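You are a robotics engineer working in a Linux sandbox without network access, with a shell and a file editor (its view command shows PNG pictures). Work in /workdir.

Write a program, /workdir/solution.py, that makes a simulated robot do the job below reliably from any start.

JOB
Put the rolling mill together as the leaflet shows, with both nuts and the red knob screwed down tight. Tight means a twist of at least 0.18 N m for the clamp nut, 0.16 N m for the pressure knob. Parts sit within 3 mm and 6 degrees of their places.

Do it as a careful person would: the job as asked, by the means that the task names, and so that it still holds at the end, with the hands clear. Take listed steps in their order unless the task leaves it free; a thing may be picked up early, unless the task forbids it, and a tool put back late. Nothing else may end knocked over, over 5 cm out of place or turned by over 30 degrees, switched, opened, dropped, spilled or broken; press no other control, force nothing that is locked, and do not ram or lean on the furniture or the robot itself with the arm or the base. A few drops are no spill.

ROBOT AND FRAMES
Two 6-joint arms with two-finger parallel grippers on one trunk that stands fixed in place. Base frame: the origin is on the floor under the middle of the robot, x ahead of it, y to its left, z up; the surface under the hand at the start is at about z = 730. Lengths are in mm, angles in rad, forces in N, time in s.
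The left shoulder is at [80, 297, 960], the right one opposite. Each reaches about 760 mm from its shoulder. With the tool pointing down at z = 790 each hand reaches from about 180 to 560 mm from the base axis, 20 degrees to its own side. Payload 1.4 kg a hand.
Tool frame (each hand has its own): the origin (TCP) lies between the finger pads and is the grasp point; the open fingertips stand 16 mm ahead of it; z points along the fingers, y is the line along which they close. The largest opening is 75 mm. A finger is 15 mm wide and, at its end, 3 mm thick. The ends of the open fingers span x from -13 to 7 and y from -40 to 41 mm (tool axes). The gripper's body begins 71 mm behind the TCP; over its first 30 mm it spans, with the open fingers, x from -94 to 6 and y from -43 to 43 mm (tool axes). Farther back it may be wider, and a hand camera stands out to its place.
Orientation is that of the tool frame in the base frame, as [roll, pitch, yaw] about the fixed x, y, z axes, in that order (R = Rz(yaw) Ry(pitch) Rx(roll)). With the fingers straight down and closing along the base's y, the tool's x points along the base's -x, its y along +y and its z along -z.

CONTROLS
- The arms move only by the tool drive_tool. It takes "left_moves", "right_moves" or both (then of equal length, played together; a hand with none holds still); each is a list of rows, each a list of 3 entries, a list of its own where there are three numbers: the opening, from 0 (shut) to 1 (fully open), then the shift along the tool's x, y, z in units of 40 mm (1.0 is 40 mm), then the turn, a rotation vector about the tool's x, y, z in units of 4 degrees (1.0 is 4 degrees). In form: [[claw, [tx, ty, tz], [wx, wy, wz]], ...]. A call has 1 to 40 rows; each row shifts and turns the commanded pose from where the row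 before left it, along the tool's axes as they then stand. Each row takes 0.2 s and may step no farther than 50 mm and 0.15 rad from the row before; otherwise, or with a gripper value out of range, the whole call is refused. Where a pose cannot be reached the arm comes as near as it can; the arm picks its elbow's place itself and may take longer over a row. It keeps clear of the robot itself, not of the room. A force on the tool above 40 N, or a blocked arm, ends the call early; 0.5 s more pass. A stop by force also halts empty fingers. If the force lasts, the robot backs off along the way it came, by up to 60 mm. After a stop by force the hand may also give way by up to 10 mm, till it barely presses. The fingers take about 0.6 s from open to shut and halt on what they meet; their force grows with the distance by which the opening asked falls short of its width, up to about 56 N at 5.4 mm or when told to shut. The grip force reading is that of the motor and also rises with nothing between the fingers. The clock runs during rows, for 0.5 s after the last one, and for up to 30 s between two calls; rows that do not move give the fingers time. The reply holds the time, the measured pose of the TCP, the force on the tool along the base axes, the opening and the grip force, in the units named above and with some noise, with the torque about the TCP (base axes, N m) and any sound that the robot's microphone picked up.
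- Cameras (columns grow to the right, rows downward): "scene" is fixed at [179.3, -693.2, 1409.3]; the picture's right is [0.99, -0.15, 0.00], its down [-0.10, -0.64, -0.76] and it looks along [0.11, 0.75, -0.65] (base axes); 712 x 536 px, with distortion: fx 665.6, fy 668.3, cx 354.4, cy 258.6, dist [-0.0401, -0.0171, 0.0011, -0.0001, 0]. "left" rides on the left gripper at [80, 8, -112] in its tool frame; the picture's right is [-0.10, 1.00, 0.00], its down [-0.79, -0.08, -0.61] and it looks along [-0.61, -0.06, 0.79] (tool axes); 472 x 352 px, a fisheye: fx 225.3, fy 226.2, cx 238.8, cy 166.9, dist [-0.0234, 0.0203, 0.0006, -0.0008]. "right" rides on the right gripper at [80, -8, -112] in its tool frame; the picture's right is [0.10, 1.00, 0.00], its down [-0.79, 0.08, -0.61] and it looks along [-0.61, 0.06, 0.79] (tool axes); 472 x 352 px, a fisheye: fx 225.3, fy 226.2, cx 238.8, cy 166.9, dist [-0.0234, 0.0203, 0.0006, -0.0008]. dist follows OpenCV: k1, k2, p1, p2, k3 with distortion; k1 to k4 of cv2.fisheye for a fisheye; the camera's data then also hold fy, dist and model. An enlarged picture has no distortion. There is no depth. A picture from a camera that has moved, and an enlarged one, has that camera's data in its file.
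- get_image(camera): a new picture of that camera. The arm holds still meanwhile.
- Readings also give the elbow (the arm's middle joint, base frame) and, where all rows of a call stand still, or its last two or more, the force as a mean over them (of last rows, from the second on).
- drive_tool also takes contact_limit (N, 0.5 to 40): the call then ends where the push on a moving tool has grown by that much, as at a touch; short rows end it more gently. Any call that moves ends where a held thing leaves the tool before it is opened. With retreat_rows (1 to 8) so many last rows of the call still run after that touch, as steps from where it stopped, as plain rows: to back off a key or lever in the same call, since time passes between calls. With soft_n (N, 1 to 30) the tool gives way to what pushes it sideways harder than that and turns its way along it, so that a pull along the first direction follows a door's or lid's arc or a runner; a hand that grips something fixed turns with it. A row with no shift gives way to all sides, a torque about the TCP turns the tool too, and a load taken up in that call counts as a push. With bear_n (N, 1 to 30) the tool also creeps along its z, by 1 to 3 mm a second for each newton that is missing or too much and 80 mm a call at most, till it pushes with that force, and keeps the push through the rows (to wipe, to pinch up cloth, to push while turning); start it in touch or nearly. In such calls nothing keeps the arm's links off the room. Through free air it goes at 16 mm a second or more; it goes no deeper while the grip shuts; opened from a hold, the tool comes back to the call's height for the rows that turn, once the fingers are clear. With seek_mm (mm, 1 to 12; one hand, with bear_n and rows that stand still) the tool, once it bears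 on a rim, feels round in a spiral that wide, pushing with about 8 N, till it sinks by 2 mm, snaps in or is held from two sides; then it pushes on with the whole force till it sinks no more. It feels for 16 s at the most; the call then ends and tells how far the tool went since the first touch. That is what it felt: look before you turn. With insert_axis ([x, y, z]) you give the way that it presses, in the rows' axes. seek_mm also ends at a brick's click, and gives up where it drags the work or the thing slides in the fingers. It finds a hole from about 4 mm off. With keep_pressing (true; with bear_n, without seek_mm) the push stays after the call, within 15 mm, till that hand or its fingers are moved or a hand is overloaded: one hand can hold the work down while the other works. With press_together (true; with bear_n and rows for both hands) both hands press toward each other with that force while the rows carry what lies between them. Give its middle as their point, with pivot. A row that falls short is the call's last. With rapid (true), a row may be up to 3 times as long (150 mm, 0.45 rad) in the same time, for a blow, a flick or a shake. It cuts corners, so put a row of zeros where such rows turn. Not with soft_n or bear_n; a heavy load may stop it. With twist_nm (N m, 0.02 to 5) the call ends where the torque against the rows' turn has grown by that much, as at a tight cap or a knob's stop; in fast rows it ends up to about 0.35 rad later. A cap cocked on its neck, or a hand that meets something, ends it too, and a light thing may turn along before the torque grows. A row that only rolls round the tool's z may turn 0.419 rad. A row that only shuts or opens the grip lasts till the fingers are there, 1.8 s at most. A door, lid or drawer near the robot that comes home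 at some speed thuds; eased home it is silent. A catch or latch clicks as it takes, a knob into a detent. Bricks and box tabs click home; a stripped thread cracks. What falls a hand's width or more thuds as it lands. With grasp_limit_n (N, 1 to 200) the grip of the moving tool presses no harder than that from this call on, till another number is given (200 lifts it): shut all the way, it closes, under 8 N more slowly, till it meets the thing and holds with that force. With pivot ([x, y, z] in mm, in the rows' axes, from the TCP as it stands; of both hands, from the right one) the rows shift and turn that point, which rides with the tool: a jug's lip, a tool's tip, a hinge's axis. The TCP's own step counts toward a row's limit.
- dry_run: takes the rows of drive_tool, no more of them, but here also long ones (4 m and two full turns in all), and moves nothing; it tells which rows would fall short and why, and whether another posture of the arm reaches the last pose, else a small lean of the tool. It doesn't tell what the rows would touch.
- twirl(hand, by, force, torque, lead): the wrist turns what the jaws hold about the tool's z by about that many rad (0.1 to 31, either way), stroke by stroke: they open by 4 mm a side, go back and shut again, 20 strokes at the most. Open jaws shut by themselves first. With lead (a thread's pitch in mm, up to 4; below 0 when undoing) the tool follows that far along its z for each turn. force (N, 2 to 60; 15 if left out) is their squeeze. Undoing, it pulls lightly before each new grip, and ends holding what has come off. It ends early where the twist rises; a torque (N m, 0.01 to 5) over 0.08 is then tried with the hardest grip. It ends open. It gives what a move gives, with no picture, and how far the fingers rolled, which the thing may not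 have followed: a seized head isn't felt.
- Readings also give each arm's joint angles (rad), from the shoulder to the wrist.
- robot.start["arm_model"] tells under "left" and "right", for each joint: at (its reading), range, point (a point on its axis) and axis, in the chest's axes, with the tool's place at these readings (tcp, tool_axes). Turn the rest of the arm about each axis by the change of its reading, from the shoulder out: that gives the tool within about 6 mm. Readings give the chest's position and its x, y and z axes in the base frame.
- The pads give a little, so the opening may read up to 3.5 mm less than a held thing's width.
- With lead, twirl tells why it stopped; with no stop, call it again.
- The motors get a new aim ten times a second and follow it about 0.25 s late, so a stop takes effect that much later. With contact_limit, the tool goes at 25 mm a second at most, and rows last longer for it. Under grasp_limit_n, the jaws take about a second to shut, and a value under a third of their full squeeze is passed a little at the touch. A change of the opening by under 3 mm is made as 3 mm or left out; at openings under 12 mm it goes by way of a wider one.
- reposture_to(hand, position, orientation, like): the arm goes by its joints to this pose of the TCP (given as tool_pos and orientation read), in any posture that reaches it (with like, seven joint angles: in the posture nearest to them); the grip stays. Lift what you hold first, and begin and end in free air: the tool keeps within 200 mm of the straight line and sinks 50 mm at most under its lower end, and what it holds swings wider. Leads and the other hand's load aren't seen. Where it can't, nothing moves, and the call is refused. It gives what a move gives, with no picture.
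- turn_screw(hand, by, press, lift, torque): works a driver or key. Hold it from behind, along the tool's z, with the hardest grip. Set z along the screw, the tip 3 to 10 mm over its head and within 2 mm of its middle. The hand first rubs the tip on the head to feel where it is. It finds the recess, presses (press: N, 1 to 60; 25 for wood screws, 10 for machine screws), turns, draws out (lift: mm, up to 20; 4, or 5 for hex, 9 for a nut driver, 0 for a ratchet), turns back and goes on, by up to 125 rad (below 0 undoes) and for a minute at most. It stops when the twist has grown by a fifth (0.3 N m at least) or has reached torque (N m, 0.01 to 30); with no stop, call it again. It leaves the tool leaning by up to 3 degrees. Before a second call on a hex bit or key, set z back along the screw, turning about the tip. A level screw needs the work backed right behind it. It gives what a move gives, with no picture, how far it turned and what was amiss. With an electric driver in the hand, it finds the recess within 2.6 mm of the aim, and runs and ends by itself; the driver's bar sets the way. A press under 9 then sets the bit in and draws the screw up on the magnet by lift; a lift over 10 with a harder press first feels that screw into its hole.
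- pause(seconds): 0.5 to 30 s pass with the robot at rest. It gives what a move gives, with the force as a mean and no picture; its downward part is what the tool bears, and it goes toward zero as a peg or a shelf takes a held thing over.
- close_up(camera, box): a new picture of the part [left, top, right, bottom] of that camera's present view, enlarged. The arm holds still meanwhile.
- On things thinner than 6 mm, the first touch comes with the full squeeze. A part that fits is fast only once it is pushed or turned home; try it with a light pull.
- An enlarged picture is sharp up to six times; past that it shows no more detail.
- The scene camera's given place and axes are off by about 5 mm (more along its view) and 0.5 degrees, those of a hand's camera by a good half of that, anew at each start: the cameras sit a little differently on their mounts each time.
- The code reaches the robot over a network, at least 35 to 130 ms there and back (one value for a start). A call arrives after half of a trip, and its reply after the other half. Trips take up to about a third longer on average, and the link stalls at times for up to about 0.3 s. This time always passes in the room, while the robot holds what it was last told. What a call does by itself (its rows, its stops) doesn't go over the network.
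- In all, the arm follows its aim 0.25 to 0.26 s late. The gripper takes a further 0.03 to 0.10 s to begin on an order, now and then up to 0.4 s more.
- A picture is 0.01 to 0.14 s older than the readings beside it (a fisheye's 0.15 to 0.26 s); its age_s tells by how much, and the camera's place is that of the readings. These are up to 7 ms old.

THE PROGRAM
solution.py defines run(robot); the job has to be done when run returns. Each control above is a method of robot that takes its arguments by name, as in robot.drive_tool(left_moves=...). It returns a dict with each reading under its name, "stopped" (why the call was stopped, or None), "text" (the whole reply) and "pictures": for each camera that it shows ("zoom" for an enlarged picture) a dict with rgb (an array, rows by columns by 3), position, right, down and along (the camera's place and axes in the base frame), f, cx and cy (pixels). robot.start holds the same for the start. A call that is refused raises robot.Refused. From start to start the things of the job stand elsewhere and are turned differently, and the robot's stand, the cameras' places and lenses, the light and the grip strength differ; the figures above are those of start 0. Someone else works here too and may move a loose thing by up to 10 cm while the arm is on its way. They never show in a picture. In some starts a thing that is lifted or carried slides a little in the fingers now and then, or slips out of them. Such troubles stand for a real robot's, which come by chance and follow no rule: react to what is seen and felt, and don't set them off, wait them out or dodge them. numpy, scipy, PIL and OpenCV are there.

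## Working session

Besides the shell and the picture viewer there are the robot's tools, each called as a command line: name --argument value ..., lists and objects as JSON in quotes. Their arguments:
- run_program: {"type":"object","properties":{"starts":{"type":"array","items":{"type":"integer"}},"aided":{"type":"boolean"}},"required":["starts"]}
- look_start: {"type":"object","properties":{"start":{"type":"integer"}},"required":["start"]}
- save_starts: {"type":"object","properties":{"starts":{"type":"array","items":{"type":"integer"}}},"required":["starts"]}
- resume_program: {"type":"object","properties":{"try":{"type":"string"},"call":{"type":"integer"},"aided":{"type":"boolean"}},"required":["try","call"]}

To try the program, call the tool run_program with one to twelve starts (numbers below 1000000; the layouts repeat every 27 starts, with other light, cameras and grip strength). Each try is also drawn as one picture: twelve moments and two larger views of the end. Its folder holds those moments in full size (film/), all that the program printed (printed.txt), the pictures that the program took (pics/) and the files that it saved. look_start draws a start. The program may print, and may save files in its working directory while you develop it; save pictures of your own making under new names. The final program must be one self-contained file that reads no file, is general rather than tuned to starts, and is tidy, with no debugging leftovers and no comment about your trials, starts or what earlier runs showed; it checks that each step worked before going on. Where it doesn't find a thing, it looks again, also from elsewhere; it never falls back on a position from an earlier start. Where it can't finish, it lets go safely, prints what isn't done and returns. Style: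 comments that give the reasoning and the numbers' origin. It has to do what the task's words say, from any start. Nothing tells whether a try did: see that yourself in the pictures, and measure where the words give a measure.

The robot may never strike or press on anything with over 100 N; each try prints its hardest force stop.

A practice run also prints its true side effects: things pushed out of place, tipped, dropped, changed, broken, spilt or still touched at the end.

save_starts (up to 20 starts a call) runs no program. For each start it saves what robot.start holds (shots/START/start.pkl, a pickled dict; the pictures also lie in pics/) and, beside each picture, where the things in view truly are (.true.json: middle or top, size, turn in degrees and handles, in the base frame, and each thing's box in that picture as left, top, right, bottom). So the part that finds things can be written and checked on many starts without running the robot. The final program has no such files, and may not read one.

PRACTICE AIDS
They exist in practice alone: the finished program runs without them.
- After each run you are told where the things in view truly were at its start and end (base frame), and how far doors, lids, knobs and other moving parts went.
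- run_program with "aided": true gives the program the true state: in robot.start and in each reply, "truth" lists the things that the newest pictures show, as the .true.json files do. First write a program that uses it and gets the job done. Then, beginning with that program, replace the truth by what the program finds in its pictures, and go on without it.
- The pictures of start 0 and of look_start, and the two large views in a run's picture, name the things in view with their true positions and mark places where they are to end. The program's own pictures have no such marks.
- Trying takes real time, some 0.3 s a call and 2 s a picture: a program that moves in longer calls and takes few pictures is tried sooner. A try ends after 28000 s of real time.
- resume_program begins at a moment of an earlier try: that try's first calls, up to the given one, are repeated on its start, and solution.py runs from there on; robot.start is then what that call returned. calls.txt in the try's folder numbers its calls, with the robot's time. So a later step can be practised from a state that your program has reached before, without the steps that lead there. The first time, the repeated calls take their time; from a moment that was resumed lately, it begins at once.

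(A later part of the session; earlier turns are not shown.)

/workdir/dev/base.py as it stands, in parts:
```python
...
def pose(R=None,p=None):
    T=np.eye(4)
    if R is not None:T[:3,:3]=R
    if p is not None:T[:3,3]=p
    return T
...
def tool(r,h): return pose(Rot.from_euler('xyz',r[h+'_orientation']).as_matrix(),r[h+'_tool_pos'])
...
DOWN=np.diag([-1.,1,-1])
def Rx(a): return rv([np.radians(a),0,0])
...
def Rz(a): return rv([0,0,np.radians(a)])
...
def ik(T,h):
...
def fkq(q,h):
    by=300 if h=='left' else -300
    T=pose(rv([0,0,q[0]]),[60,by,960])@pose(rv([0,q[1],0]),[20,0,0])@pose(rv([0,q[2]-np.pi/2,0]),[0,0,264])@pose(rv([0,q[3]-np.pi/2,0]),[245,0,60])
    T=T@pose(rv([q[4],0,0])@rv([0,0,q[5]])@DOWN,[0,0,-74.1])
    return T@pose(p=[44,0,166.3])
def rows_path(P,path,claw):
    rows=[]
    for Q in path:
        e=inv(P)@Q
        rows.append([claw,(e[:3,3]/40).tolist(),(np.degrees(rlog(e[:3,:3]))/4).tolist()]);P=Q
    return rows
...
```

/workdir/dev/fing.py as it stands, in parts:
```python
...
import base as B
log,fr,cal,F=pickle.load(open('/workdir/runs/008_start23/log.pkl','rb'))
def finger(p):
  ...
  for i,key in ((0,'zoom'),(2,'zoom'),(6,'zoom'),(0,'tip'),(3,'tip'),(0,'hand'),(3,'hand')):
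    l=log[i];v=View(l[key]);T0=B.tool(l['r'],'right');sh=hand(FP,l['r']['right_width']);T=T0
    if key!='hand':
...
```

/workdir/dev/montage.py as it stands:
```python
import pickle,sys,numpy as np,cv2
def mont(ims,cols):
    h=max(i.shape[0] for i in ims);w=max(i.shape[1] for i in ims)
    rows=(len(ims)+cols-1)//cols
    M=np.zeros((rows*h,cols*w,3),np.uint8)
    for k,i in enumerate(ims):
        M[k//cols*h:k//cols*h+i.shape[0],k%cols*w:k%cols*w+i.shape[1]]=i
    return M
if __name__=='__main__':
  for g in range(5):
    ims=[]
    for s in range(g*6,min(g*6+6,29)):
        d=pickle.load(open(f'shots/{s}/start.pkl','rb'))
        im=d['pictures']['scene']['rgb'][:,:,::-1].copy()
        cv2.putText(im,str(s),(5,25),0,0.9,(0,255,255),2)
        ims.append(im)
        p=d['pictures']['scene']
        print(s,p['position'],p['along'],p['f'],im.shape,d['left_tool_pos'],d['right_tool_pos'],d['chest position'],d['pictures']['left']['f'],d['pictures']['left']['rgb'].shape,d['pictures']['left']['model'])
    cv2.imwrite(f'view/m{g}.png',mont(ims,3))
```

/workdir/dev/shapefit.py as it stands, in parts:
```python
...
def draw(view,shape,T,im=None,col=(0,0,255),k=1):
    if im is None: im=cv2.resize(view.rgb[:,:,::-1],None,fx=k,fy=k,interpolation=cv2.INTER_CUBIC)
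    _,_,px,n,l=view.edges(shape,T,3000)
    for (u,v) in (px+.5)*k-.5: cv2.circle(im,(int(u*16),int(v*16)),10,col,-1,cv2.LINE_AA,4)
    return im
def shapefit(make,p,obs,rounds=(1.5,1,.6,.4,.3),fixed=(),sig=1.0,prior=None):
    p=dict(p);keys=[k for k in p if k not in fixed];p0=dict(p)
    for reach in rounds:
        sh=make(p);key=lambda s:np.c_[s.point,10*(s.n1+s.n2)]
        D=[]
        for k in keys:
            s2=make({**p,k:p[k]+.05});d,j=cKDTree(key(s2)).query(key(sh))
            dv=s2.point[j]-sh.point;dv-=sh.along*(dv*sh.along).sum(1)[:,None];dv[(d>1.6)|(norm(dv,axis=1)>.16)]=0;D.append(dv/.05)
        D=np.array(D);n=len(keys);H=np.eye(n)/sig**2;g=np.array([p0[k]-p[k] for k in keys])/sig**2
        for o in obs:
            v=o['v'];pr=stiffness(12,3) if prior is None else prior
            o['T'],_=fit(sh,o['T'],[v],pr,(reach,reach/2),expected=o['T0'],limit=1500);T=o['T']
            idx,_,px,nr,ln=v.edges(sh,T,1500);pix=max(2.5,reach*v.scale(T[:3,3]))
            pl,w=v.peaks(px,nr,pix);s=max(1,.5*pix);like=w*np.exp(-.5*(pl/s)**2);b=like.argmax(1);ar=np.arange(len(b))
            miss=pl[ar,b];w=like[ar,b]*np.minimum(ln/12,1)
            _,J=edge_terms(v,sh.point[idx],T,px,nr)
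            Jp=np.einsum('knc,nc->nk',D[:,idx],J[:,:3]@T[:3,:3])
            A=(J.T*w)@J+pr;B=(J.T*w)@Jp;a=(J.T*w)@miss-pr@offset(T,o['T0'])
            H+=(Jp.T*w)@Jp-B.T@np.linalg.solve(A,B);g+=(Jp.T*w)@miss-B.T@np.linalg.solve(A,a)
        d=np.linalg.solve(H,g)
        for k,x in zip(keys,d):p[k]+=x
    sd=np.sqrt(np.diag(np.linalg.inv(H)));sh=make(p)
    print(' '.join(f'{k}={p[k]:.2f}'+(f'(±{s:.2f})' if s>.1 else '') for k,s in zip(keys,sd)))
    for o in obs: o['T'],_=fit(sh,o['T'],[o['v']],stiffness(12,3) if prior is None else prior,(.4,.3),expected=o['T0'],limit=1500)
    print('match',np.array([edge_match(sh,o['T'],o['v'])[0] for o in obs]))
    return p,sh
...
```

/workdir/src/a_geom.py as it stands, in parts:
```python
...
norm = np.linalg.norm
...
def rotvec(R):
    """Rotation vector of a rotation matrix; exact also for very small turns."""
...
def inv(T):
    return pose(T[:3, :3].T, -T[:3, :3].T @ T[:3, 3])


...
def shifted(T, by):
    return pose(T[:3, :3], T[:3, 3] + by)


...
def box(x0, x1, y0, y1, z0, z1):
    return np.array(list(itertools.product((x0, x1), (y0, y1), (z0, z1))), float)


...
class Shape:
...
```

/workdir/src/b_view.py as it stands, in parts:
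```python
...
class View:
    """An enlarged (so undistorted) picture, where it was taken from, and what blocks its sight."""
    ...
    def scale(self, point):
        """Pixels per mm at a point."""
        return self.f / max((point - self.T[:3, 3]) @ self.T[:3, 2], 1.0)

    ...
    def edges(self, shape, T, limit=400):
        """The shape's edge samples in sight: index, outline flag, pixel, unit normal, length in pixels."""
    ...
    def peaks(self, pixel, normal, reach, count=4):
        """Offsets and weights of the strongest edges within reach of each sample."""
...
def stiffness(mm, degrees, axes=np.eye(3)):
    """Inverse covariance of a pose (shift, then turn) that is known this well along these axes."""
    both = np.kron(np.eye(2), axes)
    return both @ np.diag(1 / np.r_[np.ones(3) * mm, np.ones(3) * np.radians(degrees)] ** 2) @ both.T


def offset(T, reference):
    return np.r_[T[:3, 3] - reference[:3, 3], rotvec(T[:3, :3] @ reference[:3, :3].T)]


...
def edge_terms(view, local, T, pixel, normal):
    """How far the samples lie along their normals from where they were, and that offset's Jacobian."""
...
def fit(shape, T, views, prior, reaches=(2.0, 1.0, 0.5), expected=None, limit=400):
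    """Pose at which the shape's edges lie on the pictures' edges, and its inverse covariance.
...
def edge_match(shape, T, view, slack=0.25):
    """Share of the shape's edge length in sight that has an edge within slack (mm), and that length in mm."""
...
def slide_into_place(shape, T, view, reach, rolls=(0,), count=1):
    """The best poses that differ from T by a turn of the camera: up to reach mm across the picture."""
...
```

View /workdir/view/a.png

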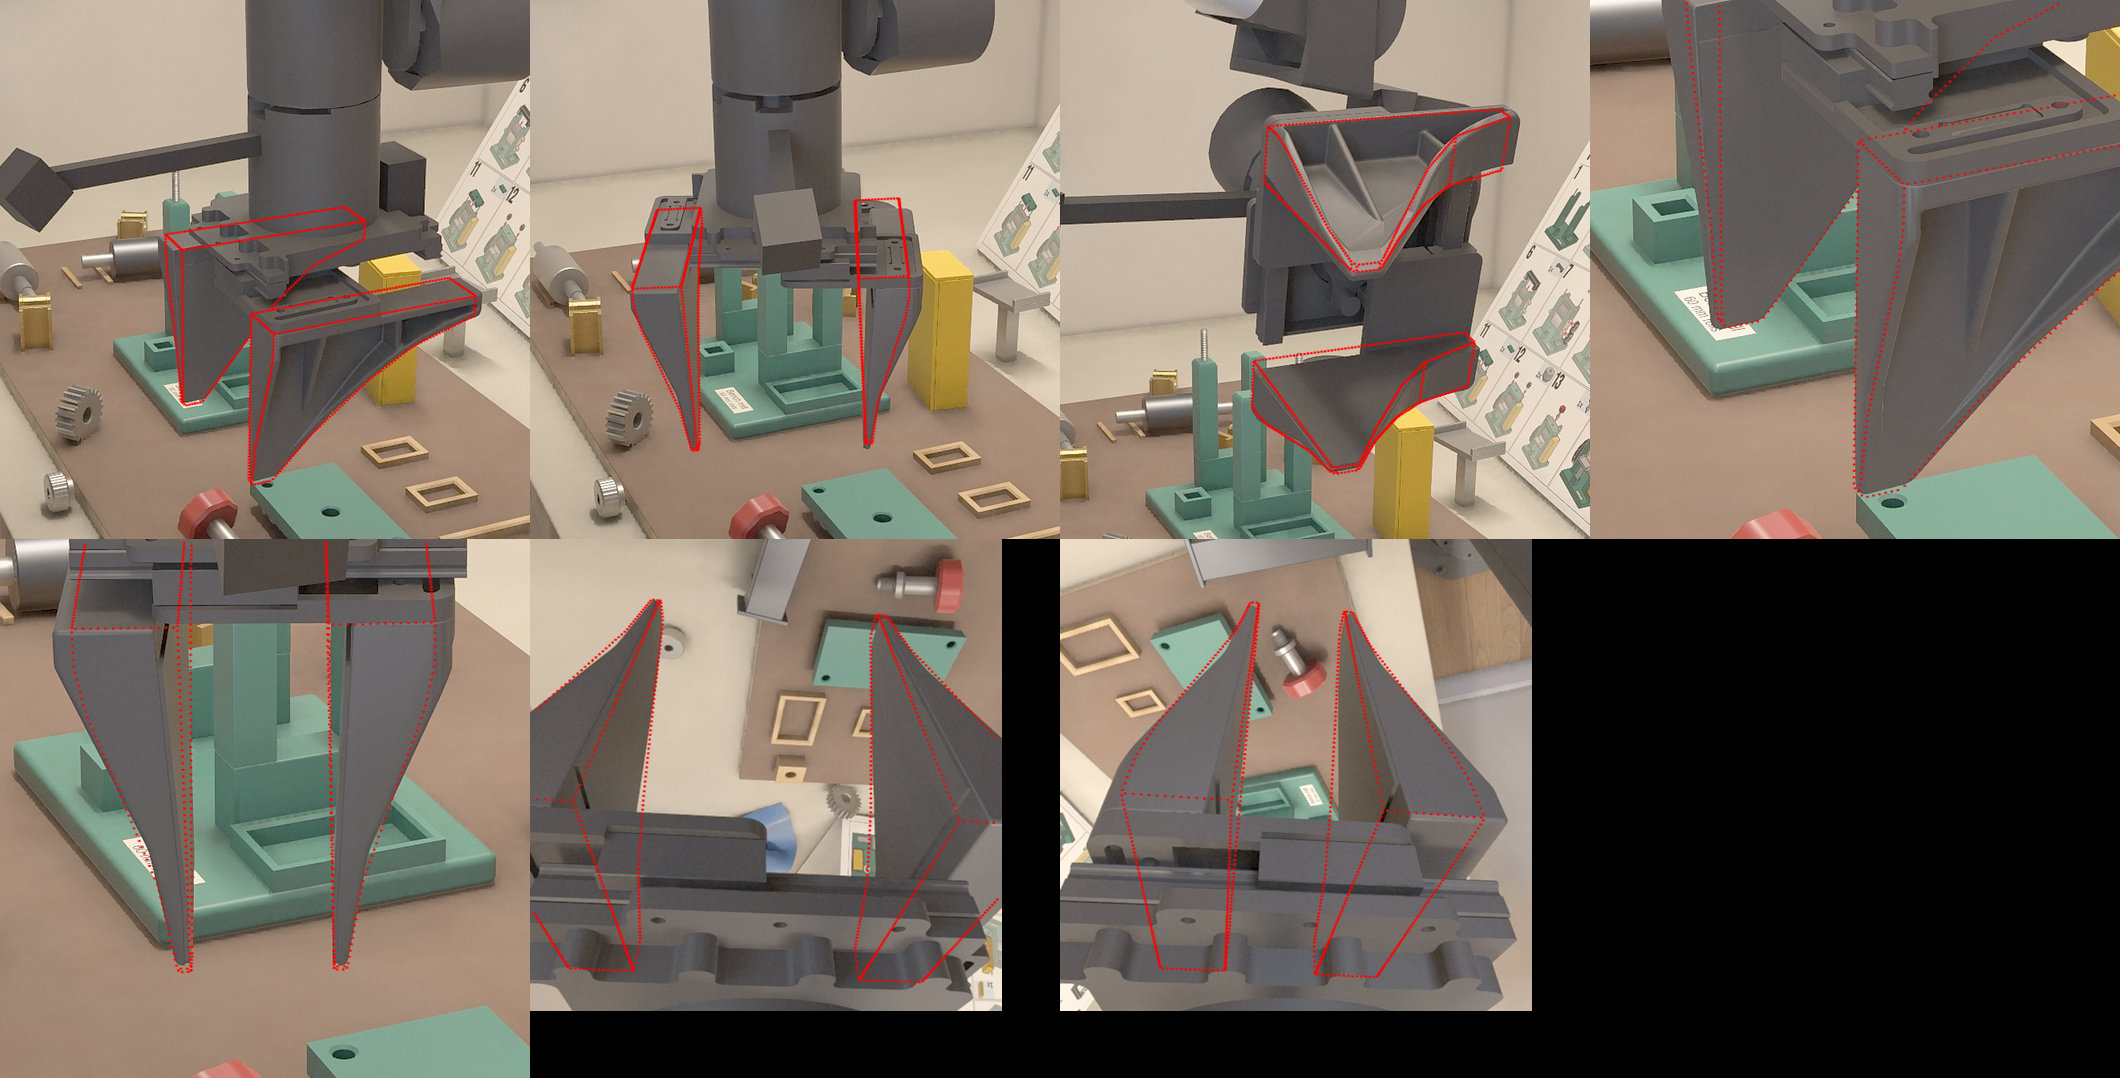

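```bash
cd /workdir/dev && cat > fing2.py <<'E'
from shapefit import *
import shapefit as SF, base as B
log,fr,cal,F=pickle.load(open('/workdir/runs/008_start23/log.pkl','rb'))
def finger(p):
    x1=6.5
    rows=[(16,x1-p['tx'],p['a0'],p['t0']),(p['zc'],x1,p['ac'],p['tc']),(-5,x1,p['a1'],p['t1']),(-18,x1,p['a15'],p['t15']),(-30,x1,p['a2'],p['t2']),(-45,x1,p['a3'],p['t3']),(-55,x1,p['a4'],p['t4']),(p['z5'],x1,p['a4'],p['t4'])]
    sec=[np.array([[xa,p['i'],z],[xb,p['i'],z],[xa,t,z],[xb,t,z]]) for z,xa,xb,t in rows]
    return [np.vstack(sec[:3])]+[np.vstack(sec[k:k+2]) for k in range(2,7)]
FP=dict(tx=1.2,a0=-3,t0=2.5,zc=14,ac=-5,tc=2.8,a1=-20,t1=6,a15=-31,t15=9.5,a2=-42,t2=14,a3=-60,t3=20,a4=-90,t4=23,z5=-64,i=0)
def hand(p,w): return Shape([(P+[0,w/2,0])*[1,s,1] for P in finger(p) for s in S],step=1.5)
BODY=Shape([box(-94,6,-43,43,-101,-71),box(-85,8,-36,36,-71,-63)])
# gauss-newton over shared parameters with per-view widths
obs=[]
for i,l in enumerate(log):
    for key in ('zoom','tip'):
        v=View(l[key]);T0=B.tool(l['r'],'right');w=l['r']['right_width'];sh=hand(FP,w)
        q=B.ik(T0,'right')+np.array([-13,-12,0,-34,25,40])*1e-3;T=T0=shifted(B.fkq(q,'right'),[-10,-4,0])
        T=slide_into_place(sh,T0,v,16,rolls=(-2,0,2))[0];T,_=fit(sh,T,[v],stiffness(4,1),(3,2,1),expected=T)
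        obs.append(dict(v=v,T=T,T0=T,w=w,pr=stiffness(4,1),i=i,key=key))
    v=View(l['hand']);T0=B.tool(l['r'],'right');T,_=fit(sh,T0,[v],stiffness(3,.3),(3,2,1))
    obs.append(dict(v=v,T=T,T0=T0,w=w,pr=stiffness(3,.3),i=i,key='hand'))
p=dict(FP);keys=list(p)
for reach in (1.5,1,.7,.5,.4):
    n=len(keys);H=np.eye(n);g=np.array([FP[k]-p[k] for k in keys]);cache={}
    for o in obs:
        w=round(o['w']*2)/2
        if w not in cache:
            sh=hand(p,w);key=lambda s:np.c_[s.point,10*(s.n1+s.n2)];D=[]
            for k in keys:
                s2=hand({**p,k:p[k]+.05},w);d,j=cKDTree(key(s2)).query(key(sh))
                dv=s2.point[j]-sh.point;dv-=sh.along*(dv*sh.along).sum(1)[:,None];dv[(d>1.6)|(norm(dv,axis=1)>.16)]=0;D.append(dv/.05)
            cache[w]=sh,np.array(D)
        sh,D=cache[w];v=o['v'];v.blockers=[(BODY,o['T'])]
        o['T'],_=fit(sh,o['T'],[v],o['pr'],(reach,reach/2),expected=o['T0'],limit=1500);T=o['T']
        idx,ol,px,nr,ln=v.edges(sh,T,1500);pix=max(2.5,reach*v.scale(T[:3,3]))
        pl,wt=v.peaks(px,nr,pix);s=max(1,.5*pix);like=wt*np.exp(-.5*(pl/s)**2);b=like.argmax(1);ar=np.arange(len(b))
        miss=pl[ar,b];wt=like[ar,b]*np.minimum(ln/12,1)*np.where(ol,1,.2)
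        _,J=edge_terms(v,sh.point[idx],T,px,nr);Jp=np.einsum('knc,nc->nk',D[:,idx],J[:,:3]@T[:3,:3])
        A=(J.T*wt)@J+o['pr'];Bm=(J.T*wt)@Jp;a=(J.T*wt)@miss-o['pr']@offset(T,o['T0'])
        H+=(Jp.T*wt)@Jp-Bm.T@np.linalg.solve(A,Bm);g+=(Jp.T*wt)@miss-Bm.T@np.linalg.solve(A,a)
    for k,x in zip(keys,np.linalg.solve(H,g)):p[k]+=x
print(' '.join(f'{k}={p[k]:.2f}(±{s:.2f})' for k,s in zip(keys,np.sqrt(np.diag(np.linalg.inv(H))))))
ims=[]
for o in obs:
    if o['key']=='hand':
        d=inv(o['T0'])@o['T'];print(o['i'],o['w'],d[:3,3],np.degrees(rotvec(d[:3,:3])),edge_match(hand(p,o['w']),o['T'],o['v']))
    if (o['i'],o['key']) in ((0,'hand'),(3,'hand'),(5,'hand'),(0,'tip'),(3,'tip'),(6,'tip')):
        v=o['v'];v.rgb=(255*(v.rgb/255.)**.55).astype(np.uint8);im=draw(v,hand(p,o['w']),o['T']);ims.append(im[:472,120:592] if o['key']!='hand' else im)
cv2.imwrite('/workdir/view/a.png',mont(ims,3))
E
time python fing2.py
```

```text
tx=1.27(±0.21) a0=-3.22(±0.34) t0=1.45(±0.11) zc=14.06(±0.20) ac=-5.07(±0.20) tc=2.50(±0.08) a1=-21.56(±0.10) t1=5.60(±0.06) a15=-32.33(±0.11) t15=9.08(±0.07) a2=-42.70(±0.14) t2=14.18(±0.07) a3=-61.00(±0.15) t3=20.30(±0.08) a4=-91.25(±0.16) t4=23.17(±0.08) z5=-63.79(±0.11) i=0.22(±0.04)
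0 74.9 [ 1.88  1.43 -4.04] [ 0.2  -0.17 -0.17] (np.float64(0.5502313996515151), np.float64(406.9952868751353))
1 22.4 [ 2.66  1.1  -5.01] [ 0.06 -0.48  0.18] (np.float64(0.5992867055579398), np.float64(419.86095390768764))
2 74.6 [ 2.46  1.41 -4.52] [ 0.03 -0.29 -0.1 ] (np.float64(0.5533249507005888), np.float64(407.01915702961304))
3 30.0 [ 2.54  1.26 -4.21] [-0.06 -0.41 -0.07] (np.float64(0.5433066825814046), np.float64(435.5337021274831))
4 74.9 [ 1.87  1.41 -3.65] [ 0.07 -0.46 -0.17] (np.float64(0.5607466924908353), np.float64(404.7751588035013))
5 0.0 [ 1.15  1.56 -4.65] [-0.16 -0.37 -0.08] (np.float64(0.4699919656214909), np.float64(286.33374277388106))
6 74.9 [ 2.05  1.85 -3.56] [ 0.33 -0.11  0.15] (np.float64(0.5669968918200972), np.float64(404.960652191308))
7 30.0 [ 2.51  1.33 -3.87] [-0.08 -0.35 -0.17] (np.float64(0.5504903455466983), np.float64(435.23422190423287))
real	0m28.195s
user	0m55.070s
sys	0m0.527s
```

View /workdir/view/a.png

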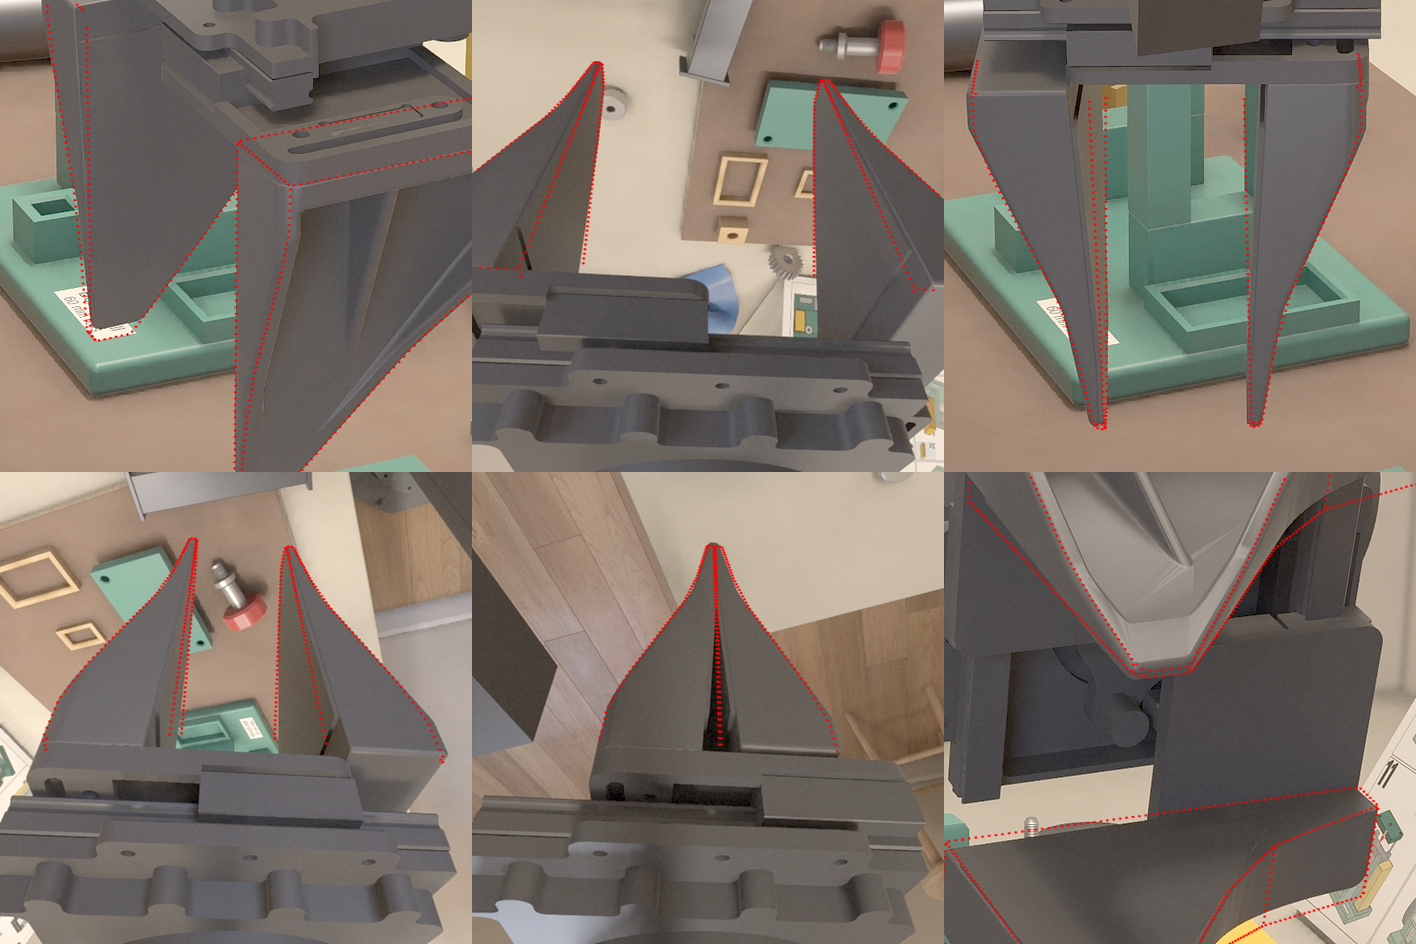

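```bash
cd /workdir/dev && python - <<'E'
s=open('fing2.py').read()
s=s.replace("sec=[np.array([[xa,p['i'],z],[xb,p['i'],z],[xa,t,z],[xb,t,z]]) for z,xa,xb,t in rows]","ii=lambda z:p['i']+p['j']*(16-z)/71\n    sec=[np.array([[xa,ii(z),z],[xb,ii(z),z],[xa,t,z],[xb,t,z]]) for z,xa,xb,t in rows]")
s=s.replace("FP=dict(tx=1.2,a0=-3,t0=2.5,zc=14,ac=-5,tc=2.8,a1=-20,t1=6,a15=-31,t15=9.5,a2=-42,t2=14,a3=-60,t3=20,a4=-90,t4=23,z5=-64,i=0)","FP=dict(tx=1.2,a0=-3.2,t0=1.8,zc=14,ac=-5,tc=2.5,a1=-21.5,t1=5.6,a15=-32.3,t15=9.1,a2=-42.7,t2=14.2,a3=-61,t3=20.3,a4=-91,t4=23.2,z5=-64,i=0,j=2.2)")
s=s.replace("(1.5,1,.7,.5,.4)","(1.5,1.5,1,1,.7,.5,.4)")
open('fing2.py','w').write(s)
E
OMP_NUM_THREADS=1 OPENBLAS_NUM_THREADS=1 python fing2.py
```

```text
tx=1.58(±0.28) a0=-3.02(±0.41) t0=2.30(±0.11) zc=14.66(±0.18) ac=-5.34(±0.19) tc=2.79(±0.07) a1=-23.16(±0.10) t1=5.81(±0.06) a15=-34.52(±0.11) t15=9.44(±0.07) a2=-44.74(±0.13) t2=14.74(±0.07) a3=-62.73(±0.14) t3=20.98(±0.07) a4=-93.98(±0.14) t4=24.19(±0.07) z5=-63.05(±0.10) i=-0.29(±0.04) j=3.26(±0.05)
0 74.9 [ 1.45  1.51 -3.98] [ 0.22 -0.17 -0.11] (np.float64(0.7111193240367736), np.float64(418.1940048012819))
1 22.4 [ 2.44  1.03 -5.8 ] [ 0.15 -0.4  -0.13] (np.float64(0.7585863113007674), np.float64(423.62115902643245))
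2 74.6 [ 1.97  1.4  -4.44] [ 0.03 -0.35 -0.14] (np.float64(0.7252678591445063), np.float64(416.7613549947754))
3 30.0 [ 1.83  1.36 -3.79] [ 0.15 -0.28 -0.01] (np.float64(0.6788510251774985), np.float64(447.85437012935853))
4 74.9 [ 1.53  1.46 -3.8 ] [ 0.06 -0.48 -0.16] (np.float64(0.7227328345315919), np.float64(419.6545390823354))
5 0.0 [-0.64  1.41 -3.12] [ 0.55 -0.45  0.07] (np.float64(0.550903251911825), np.float64(276.0513723279956))
6 74.9 [ 1.51  1.67 -3.49] [ 0.19 -0.24 -0.22] (np.float64(0.7350148761822317), np.float64(419.5481654229265))
7 30.0 [ 1.82  1.42 -3.49] [ 0.14 -0.19 -0.15] (np.float64(0.6960410150752331), np.float64(450.0894062998176))
```

View /workdir/view/a.png

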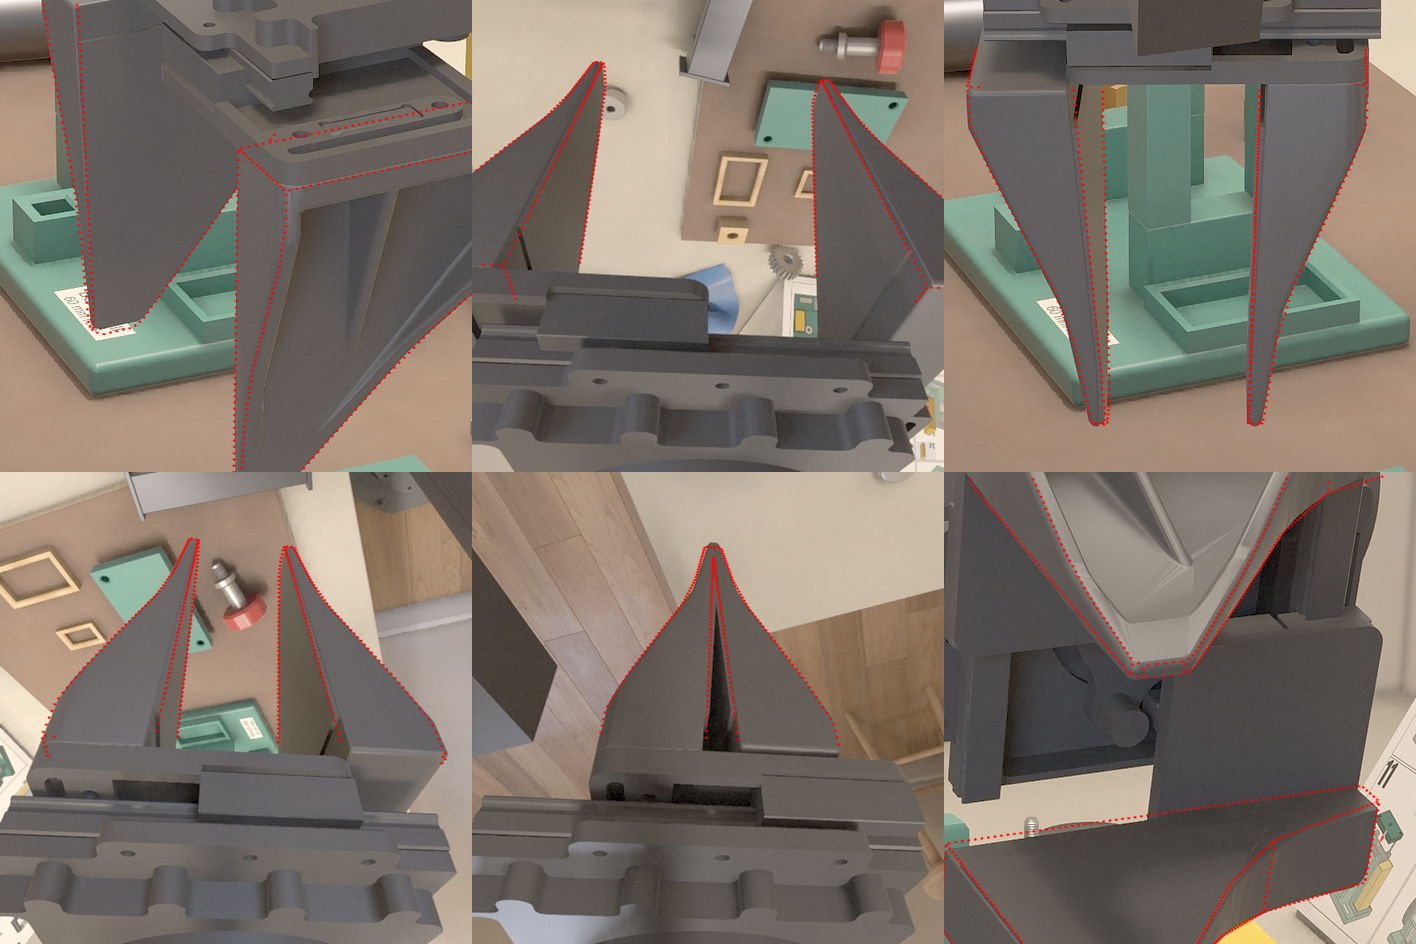

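```bash
cd /workdir/dev
python - <<'E'
import pickle,numpy as np
np.set_printoptions(precision=1,suppress=True,linewidth=170)
log,fr,cal,F=pickle.load(open('/workdir/runs/008_start23/log.pkl','rb'))
for j in range(6):
    R=[f for f in fr if f[0]==j];q0=R[0][1][j]
    print(j,'cmd ',np.array([(f[1][j]-q0)*1e3 for f in R]));print('  read',np.array([(f[2][j]-q0)*1e3 for f in R]))
print([round(f[4],2) for f in fr[:6]])
print(cal[0]['r']['text'])
import json
st=pickle.load(open('/workdir/shots/0/start.pkl','rb'))
fx=[]
for s in range(27):
    t=json.load(open(f'/workdir/shots/{s}/pics/000_scene.true.json'))
    t=t if isinstance(t,list) else t.get('things',t)
    b=[x for x in t if x['name']=='bridge plate']
    if b: fx.append((s,np.round(np.array(b[0]['centre'][:2])+[35,247]).tolist()))
print(fx)
E
```

```text
0 cmd  [  0.   6.  12.  18.  24.  30.  36.  30.  24.  18.  12.   6.   0.  -6. -12. -18. -24.]
  read [ -6.9  -1.4   6.7  10.2  18.4  20.8  28.9  27.8  24.7  23.7  16.3  12.7   8.5  -2.   -1.7  -3.8 -13. ]
1 cmd  [  0.   6.  12.  18.  24.  30.  36.  30.  24.  18.  12.   6.   0.  -6. -12. -18. -24.]
  read [-14.4 -14.4  -4.6  -4.4   4.1  11.9  18.7  20.6  20.4  20.3  20.5  18.4  18.7  12.9  11.2  -1.8  -2.2]
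2 cmd  [  0.   6.  12.  18.  24.  30.  36.  30.  24.  18.  12.   6.   0.  -6. -12. -18. -24.]
  read [ 1.8  2.1  3.1 15.3 13.9 13.6 18.8 18.8 18.4 18.3 18.5 17.5 14.5 14.3  3.   2.5 -5.7]
3 cmd  [  0.   6.  12.  18.  24.  30.  36.  30.  24.  18.  12.   6.   0.  -6. -12. -18. -24.]
  read [ -6.8  -6.8  -6.    1.6  10.3  16.5  23.   22.9  20.7  20.9  20.9  13.   11.    4.4  -4.4  -5.  -14.1]
4 cmd  [  0.   6.  12.  18.  24.  30.  36.  30.  24.  18.  12.   6.   0.  -6. -12. -18. -24.]
  read [-10.6 -10.6   3.    3.6  13.5  16.   24.9  27.4  27.4  24.9  24.9  14.2  12.    5.3  -0.1  -8.3 -13.8]
5 cmd  [  0.   6.  12.  18.  24.  30.  36.  30.  24.  18.  12.   6.   0.  -6. -12. -18. -24.]
  read [-1.1 -1.7  0.1  0.1  7.2 15.7 17.8 17.8 16.5 16.2 15.9 14.6 12.9  6.3  5.5 -3.8 -5.5]
[33.6, 34.4, 35.1, 35.9, 36.6, 37.4]
clock: 112.3
left_tool_pos: [255.3, 379.7, 1019.3]
left_orientation: [3.137, 0.007, 3.14]
left_force: [5.2, 1.2, 2.2]
left_mean force: [3.73, 0.15, 1.64]
left_ft_torque: [0.05, -0.06, 0.01]
left_width: 74.9
left_grip_force: 0.1
left_joint angles: [-0.319, -0.073, 0.0, 1.738, 1.468, 1.574, -0.321]
left_elbow: [60.8, 300.1, 1223.0]
right_tool_pos: [320.3, 17.5, 998.9]
right_orientation: [3.012, 0.543, -3.03]
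right_force: [-1.1, -1.6, -1.6]
right_mean force: [-1.47, -2.76, -2.43]
right_ft_torque: [-0.03, 0.08, 0.05]
right_width: 74.6
right_grip_force: 0.0
right_joint angles: [0.934, 0.213, 0.0, 1.557, 0.89, 1.862, 0.714]
right_elbow: [105.0, -239.2, 1217.9]
right joints allow a turn about the tool's z of: [1.222, -2.967]
chest position: [-0.0, -0.0, 960.1]
chest axes: [[1.0, 0.0, 0.0], [0.0, 1.0, 0.0], [0.0, 0.0, 1.0]]
[(0, [401.0, 84.0]), (1, [351.0, 84.0]), (2, [401.0, 34.0]), (3, [451.0, 184.0]), (4, [351.0, 84.0]), (5, [501.0, -16.0]), (6, [351.0, 134.0]), (7, [451.0, 134.0]), (8, [451.0, 84.0]), (9, [401.0, 84.0]), (10, [451.0, 184.0]), (11, [451.0, -66.0]), (12, [451.0, 134.0]), (13, [401.0, 134.0]), (14, [501.0, -16.0]), (15, [501.0, 184.0]), (16, [501.0, 84.0]), (17, [401.0, 84.0]), (18, [451.0, 34.0]), (19, [401.0, 134.0]), (20, [401.0, 84.0]), (21, [401.0, 84.0]), (22, [351.0, 34.0]), (23, [451.0, 34.0]), (24, [451.0, 34.0]), (25, [351.0, 134.0]), (26, [351.0, 34.0])]
```

```bash
cd /workdir && cat > solution.py <<'E'
import sys;sys.path.insert(0,'/workdir/dev')
from base import *
np.set_printoptions(precision=1,suppress=True,linewidth=150)
L=np.array([7,19,16,14,12,16])*1e-3
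H=('left','right')
def run(robot):
    r=robot.start
    cmd={h:tool(r,h) for h in H}
    def play(qs,**k):
        rows={}
        for h in H:
            P=[fkq(q,h) for q in qs[h]];rows[h+'_moves']=rows_path(cmd[h],P,1);cmd[h]=P[-1]
        r=robot.drive_tool(**rows,**k)
        if r['stopped']: print(r['stopped'])
        return {h:ik(tool(r,h),h) for h in H}
    def to(q,n): return {h:np.linspace(ik(cmd[h],h),q[h],n+1)[1:] for h in H}
    Q={'left':ik(pose(DOWN,[400,260,920]),'left'),'right':ik(pose(Rx(20)@Rz(-70)@DOWN,[400,-200,920]),'right')}
    play(to(Q,20))
    rng=np.random.default_rng(0);alt=lambda n,k=1:np.where(np.arange(n)//k%2,-1,1)
    prof={'none':np.zeros(2),
      'a2-.6x16':np.linspace(2,.6,16)*alt(16),'a3-.6x30':np.linspace(3,.6,30)*alt(30),'a2.5-1x12':np.linspace(2.5,1,12)*alt(12),
      'sq1.6-.6x24':np.linspace(1.6,.6,24)*alt(24,2),'tri2-.7x32':np.linspace(2,.7,32)*np.sin(np.arange(32)*np.pi/2),
      'c1.5x16':1.5*alt(16),'c2x16':2*alt(16)}
    log={}
    for name,p in prof.items():
        E=[]
        for k in range(8):
            off=rng.uniform(-.04,.04,6)
            a=to({h:Q[h]+off for h in H},2)
            q=play({h:np.vstack([a[h],Q[h]+off,Q[h]+off/2,Q[h]+np.r_[0,p,0][:,None]*L]) for h in H})
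            E.append([(q[h]-Q[h])*1e3 for h in H])
        E=np.array(E);log[name]=E
        for i,h in enumerate(H): print(f'{name:12s}',h[0],'mean',E[:,i].mean(0),'sd',E[:,i].std(0))
    for k in range(6):
        r=robot.pause(seconds=1);print((ik(tool(r,'left'),'left')-Q['left'])*1e3,r['left_tool_pos'])
E
```

```text
(no output)
```

run_program --starts '[1]'

```text
start 1: the program crashed; ended at 22 s after 10 calls; force stops 0; side effects: none; picture: runs/009_start1/film.png
truly, at the start (base frame, mm): short bearing block middle [382.0, 393.0, 748.0], turned -81.0 degrees; short bearing block middle [433.0, -41.0, 748.0], turned 95.0 degrees; tall bearing block middle [227.0, 33.0, 756.0], turned 89.0 degrees; tall bearing block middle [444.0, 196.0, 756.0], turned 58.0 degrees; plain roller middle [201.0, 277.0, 756.0], turned 73.0 degrees; dimpled roller middle [311.0, 296.0, 756.0], turned -90.0 degrees; pressure yoke middle [532.0, -322.0, 743.0], turned 31.0 degrees; bridge plate middle [316.0, -163.0, 752.0], turned -90.0 degrees; steel gear middle [590.0, -138.0, 747.0], turned -64.0 degrees; steel gear middle [297.0, -53.0, 756.0], turned 52.0 degrees; gear guard middle [401.0, -218.0, 789.0], turned -90.0 degrees; hand wheel middle [518.0, -6.0, 745.0], turned -180.0 degrees; feed rest middle [232.0, 113.0, 770.0], turned 65.0 degrees; clamp nut middle [434.0, 138.0, 746.0], turned 42.0 degrees; clamp nut middle [530.0, 241.0, 737.0], turned 178.0 degrees; pressure knob middle [432.0, -103.0, 752.0], turned 75.0 degrees
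truly, at the end (base frame, mm): short bearing block middle [382.0, 393.0, 748.0], turned -81.0 degrees; short bearing block middle [433.0, -41.0, 748.0], turned 95.0 degrees; tall bearing block middle [227.0, 33.0, 756.0], turned 89.0 degrees; tall bearing block middle [444.0, 196.0, 756.0], turned 58.0 degrees; plain roller middle [201.0, 277.0, 756.0], turned 73.0 degrees; dimpled roller middle [311.0, 296.0, 756.0], turned -90.0 degrees; pressure yoke middle [532.0, -322.0, 743.0], turned 31.0 degrees; bridge plate middle [316.0, -163.0, 752.0], turned -90.0 degrees; steel gear middle [590.0, -138.0, 747.0], turned -64.0 degrees; steel gear middle [297.0, -53.0, 756.0], turned 52.0 degrees; gear guard middle [401.0, -218.0, 789.0], turned -90.0 degrees; hand wheel middle [518.0, -6.0, 745.0], turned -180.0 degrees; feed rest middle [232.0, 113.0, 770.0], turned 65.0 degrees; clamp nut middle [434.0, 138.0, 746.0], turned 42.0 degrees; clamp nut middle [530.0, 241.0, 737.0], turned 178.0 degrees; pressure knob middle [432.0, -103.0, 752.0], turned 75.0 degrees
none         l mean [-0.8 -0.3 -2.9  3.2  8.7 -1.4] sd [ 2.7  8.8 11.7  9.   4.3  5.4]
none         r mean [ 1.  -6.5  2.2  0.5  7.7 -1.1] sd [ 3.2  9.3  8.8 10.9  5.5  5.3]
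Traceback (most recent call last):
  File "solution.py", line 30, in run
    q=play({h:np.vstack([a[h],Q[h]+off,Q[h]+off/2,Q[h]+np.r_[0,p,0][:,None]*L]) for h in H})
  File "solution.py", line 13, in play
    r=robot.drive_tool(**rows,**k)
Refused: row 7 steps farther than a row can; nothing moved
```

```bash
cd /workdir && sed -i 's/L=np.array(\[7,19,16,14,12,16\])/L=np.array([7,19,-16,-14,-12,16])/' solution.py && sed -i 's/r=robot.drive_tool(\*\*rows,\*\*k)/r=robot.drive_tool(**rows,**k,**({"rapid":True} if max(np.linalg.norm(x[1]) for v in rows.values() for x in v)>1.24 else {}))/' solution.py
```

```text
(no output)
```

run_program --starts '[1]'

```text
start 1: the program crashed; ended at 62 s after 18 calls; force stops 0; side effects: none; picture: runs/010_start1/film.png
truly, at the start (base frame, mm): short bearing block middle [382.0, 393.0, 748.0], turned -81.0 degrees; short bearing block middle [433.0, -41.0, 748.0], turned 95.0 degrees; tall bearing block middle [227.0, 33.0, 756.0], turned 89.0 degrees; tall bearing block middle [444.0, 196.0, 756.0], turned 58.0 degrees; plain roller middle [201.0, 277.0, 756.0], turned 73.0 degrees; dimpled roller middle [311.0, 296.0, 756.0], turned -90.0 degrees; pressure yoke middle [532.0, -322.0, 743.0], turned 31.0 degrees; bridge plate middle [316.0, -163.0, 752.0], turned -90.0 degrees; steel gear middle [590.0, -138.0, 747.0], turned -64.0 degrees; steel gear middle [297.0, -53.0, 756.0], turned 52.0 degrees; gear guard middle [401.0, -218.0, 789.0], turned -90.0 degrees; hand wheel middle [518.0, -6.0, 745.0], turned -180.0 degrees; feed rest middle [232.0, 113.0, 770.0], turned 65.0 degrees; clamp nut middle [434.0, 138.0, 746.0], turned 42.0 degrees; clamp nut middle [530.0, 241.0, 737.0], turned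 178.0 degrees; pressure knob middle [432.0, -103.0, 752.0], turned 75.0 degrees
truly, at the end (base frame, mm): short bearing block middle [382.0, 393.0, 748.0], turned -81.0 degrees; short bearing block middle [433.0, -41.0, 748.0], turned 95.0 degrees; tall bearing block middle [227.0, 33.0, 756.0], turned 89.0 degrees; tall bearing block middle [444.0, 196.0, 756.0], turned 58.0 degrees; plain roller middle [201.0, 277.0, 756.0], turned 73.0 degrees; dimpled roller middle [311.0, 296.0, 756.0], turned -90.0 degrees; pressure yoke middle [532.0, -322.0, 743.0], turned 31.0 degrees; bridge plate middle [316.0, -163.0, 752.0], turned -90.0 degrees; steel gear middle [590.0, -138.0, 747.0], turned -64.0 degrees; steel gear middle [297.0, -53.0, 756.0], turned 52.0 degrees; gear guard middle [401.0, -218.0, 789.0], turned -90.0 degrees; hand wheel middle [518.0, -6.0, 745.0], turned -180.0 degrees; feed rest middle [232.0, 113.0, 770.0], turned 65.0 degrees; clamp nut middle [434.0, 138.0, 746.0], turned 42.0 degrees; clamp nut middle [530.0, 241.0, 737.0], turned 178.0 degrees; pressure knob middle [432.0, -103.0, 752.0], turned 75.0 degrees
none         l mean [-0.8 -0.3 -2.9  3.2  8.7 -1.4] sd [ 2.7  8.8 11.7  9.   4.3  5.4]
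none         r mean [ 1.  -6.5  2.2  0.5  7.7 -1.1] sd [ 3.2  9.3  8.8 10.9  5.5  5.3]
a2-.6x16     l mean [-0.7 10.4 -3.1  5.3 -2.4 -0.6] sd [1.7 6.5 4.6 4.8 4.2 1.8]
a2-.6x16     r mean [-3.6  8.1  4.4 -2.5 -1.7  3.5] sd [1.8 5.8 1.5 1.3 4.5 2.1]
Traceback (most recent call last):
  File "solution.py", line 30, in run
    q=play({h:np.vstack([a[h],Q[h]+off,Q[h]+off/2,Q[h]+np.r_[0,p,0][:,None]*L]) for h in H})
  File "solution.py", line 13, in play
    r=robot.drive_tool(**rows,**k,**({"rapid":True} if max(np.linalg.norm(x[1]) for v in rows.values() for x in v)>1.24 else {}))
Refused: row 7 steps farther than a row can; nothing moved
```

```bash
cd /workdir && sed -i 's/if max(np.linalg.norm(x\[1\]) for v in rows.values() for x in v)>1.24/if max(max(np.linalg.norm(x[1])\/1.24,np.linalg.norm(x[2])\/2.1) for v in rows.values() for x in v)>1/' solution.py && grep -n rapid solution.py
```

```text
13:        r=robot.drive_tool(**rows,**k,**({"rapid":True} if max(max(np.linalg.norm(x[1])/1.24,np.linalg.norm(x[2])/2.1) for v in rows.values() for x in v)>1 else {}))
```

run_program --starts '[1]' --aided true

```text
start 1: the program ran to its end; ended at 364 s after 71 calls; force stops 0; side effects: none; picture: runs/011_start1/film.png
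truly, at the start (base frame, mm): short bearing block middle [382.0, 393.0, 748.0], turned -81.0 degrees; short bearing block middle [433.0, -41.0, 748.0], turned 95.0 degrees; tall bearing block middle [227.0, 33.0, 756.0], turned 89.0 degrees; tall bearing block middle [444.0, 196.0, 756.0], turned 58.0 degrees; plain roller middle [201.0, 277.0, 756.0], turned 73.0 degrees; dimpled roller middle [311.0, 296.0, 756.0], turned -90.0 degrees; pressure yoke middle [532.0, -322.0, 743.0], turned 31.0 degrees; bridge plate middle [316.0, -163.0, 752.0], turned -90.0 degrees; steel gear middle [590.0, -138.0, 747.0], turned -64.0 degrees; steel gear middle [297.0, -53.0, 756.0], turned 52.0 degrees; gear guard middle [401.0, -218.0, 789.0], turned -90.0 degrees; hand wheel middle [518.0, -6.0, 745.0], turned -180.0 degrees; feed rest middle [232.0, 113.0, 770.0], turned 65.0 degrees; clamp nut middle [434.0, 138.0, 746.0], turned 42.0 degrees; clamp nut middle [530.0, 241.0, 737.0], turned 178.0 degrees; pressure knob middle [432.0, -103.0, 752.0], turned 75.0 degrees
truly, at the end (base frame, mm): short bearing block middle [382.0, 393.0, 748.0], turned -81.0 degrees; short bearing block middle [433.0, -41.0, 748.0], turned 95.0 degrees; tall bearing block middle [227.0, 33.0, 756.0], turned 89.0 degrees; tall bearing block middle [444.0, 196.0, 756.0], turned 58.0 degrees; plain roller middle [201.0, 277.0, 756.0], turned 73.0 degrees; dimpled roller middle [311.0, 296.0, 756.0], turned -90.0 degrees; pressure yoke middle [532.0, -322.0, 743.0], turned 31.0 degrees; bridge plate middle [316.0, -163.0, 752.0], turned -90.0 degrees; steel gear middle [590.0, -138.0, 747.0], turned -64.0 degrees; steel gear middle [297.0, -53.0, 756.0], turned 52.0 degrees; gear guard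 middle [401.0, -218.0, 789.0], turned -90.0 degrees; hand wheel middle [518.0, -6.0, 745.0], turned -180.0 degrees; feed rest middle [232.0, 113.0, 770.0], turned 65.0 degrees; clamp nut middle [434.0, 138.0, 746.0], turned 42.0 degrees; clamp nut middle [530.0, 241.0, 737.0], turned 178.0 degrees; pressure knob middle [432.0, -103.0, 752.0], turned 75.0 degrees
none         l mean [-0.2 -0.8 -2.7  3.6  8.6 -2.5] sd [ 3.2 11.  12.3 12.3  4.2  4.7]
none         r mean [ 1.6 -4.9  2.3  1.7  8.4 -1.7] sd [ 2.7 10.9  9.4  9.1  5.6  5.8]
a2-.6x16     l mean [-1.3 10.2 -3.6  5.  -1.5 -1.6] sd [1.2 5.1 2.9 4.2 3.9 1.7]
a2-.6x16     r mean [-3.1  8.6  3.8 -2.2 -1.3  3.5] sd [1.9 6.9 2.1 1.9 3.3 2. ]
a3-.6x30     l mean [-0.3  9.7 -1.9  3.5 -1.3 -4.2] sd [0.9 2.  3.9 3.  1.  2.5]
a3-.6x30     r mean [-2.2 11.4  4.9 -5.  -2.   2.3] sd [1.  2.7 2.5 2.7 1.4 1.6]
a2.5-1x12    l mean [ 1.   8.6 -3.1  3.1  0.3 -3.2] sd [1.7 2.8 4.8 2.7 2.2 1.8]
a2.5-1x12    r mean [-0.2 16.3  3.1 -7.  -5.2  1.4] sd [1.7 4.  3.1 2.3 2.8 1.2]
sq1.6-.6x24  l mean [ -1.9   6.3 -10.   12.5   2.   -3.7] sd [1.4 1.4 6.2 5.4 0.9 1.1]
sq1.6-.6x24  r mean [-1.4  7.9  6.5 -8.  -3.3  2.7] sd [1.3 1.7 2.5 3.4 0.8 1.4]
tri2-.7x32   l mean [ -2.    7.2 -16.9  19.1   1.   -2.5] sd [0.8 2.6 1.6 1.2 0.9 1.4]
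tri2-.7x32   r mean [ -1.8  11.2  10.6 -14.8  -2.8   2.1] sd [1.5 1.9 1.9 2.  0.7 0.9]
c1.5x16      l mean [ -4.7  15.7 -32.7  20.3   2.1   1.1] sd [ 2.7 12.8  7.7  1.8  3.1  2.3]
c1.5x16      r mean [  1.8  13.1   0.2 -14.   -1.9  -1.2] sd [1.6 5.9 5.1 1.8 3.5 1.3]
c2x16        l mean [ -8.   32.4 -38.1  18.7  -0.2   1.7] sd [2.4 3.6 2.3 1.1 2.5 2.6]
c2x16        r mean [-2.7 18.5 -2.6 -7.8 -4.2 -0.6] sd [4.  2.4 2.3 1.5 1.9 3.8]
[ -8.1  32.4 -37.4  17.6   5.3  -0.5] [404.5, 257.6, 917.9]
[ -8.1  32.4 -37.4  17.6   5.3  -0.5] [404.5, 257.6, 917.9]
[ -8.1  32.4 -37.4  17.6   5.3  -0.5] [404.5, 257.6, 917.9]
[ -8.1  32.4 -37.4  17.6   5.3  -0.5] [404.5, 257.6, 917.9]
[ -8.1  32.4 -37.4  17.6   5.3  -0.5] [404.5, 257.6, 917.9]
[ -8.1  32.4 -37.4  17.6   5.3  -0.5] [404.5, 257.6, 917.9]
```

```bash
cd /workdir && sed -n '12,13p;60,61p' runs/011_start1/calls.txt | cut -c1-600; grep -c rapid runs/011_start1/calls.txt
```

```text
12 36.8 s drive_tool
13 41.8 s drive_tool
60 330.1 s drive_tool
61 335.1 s drive_tool
0
```

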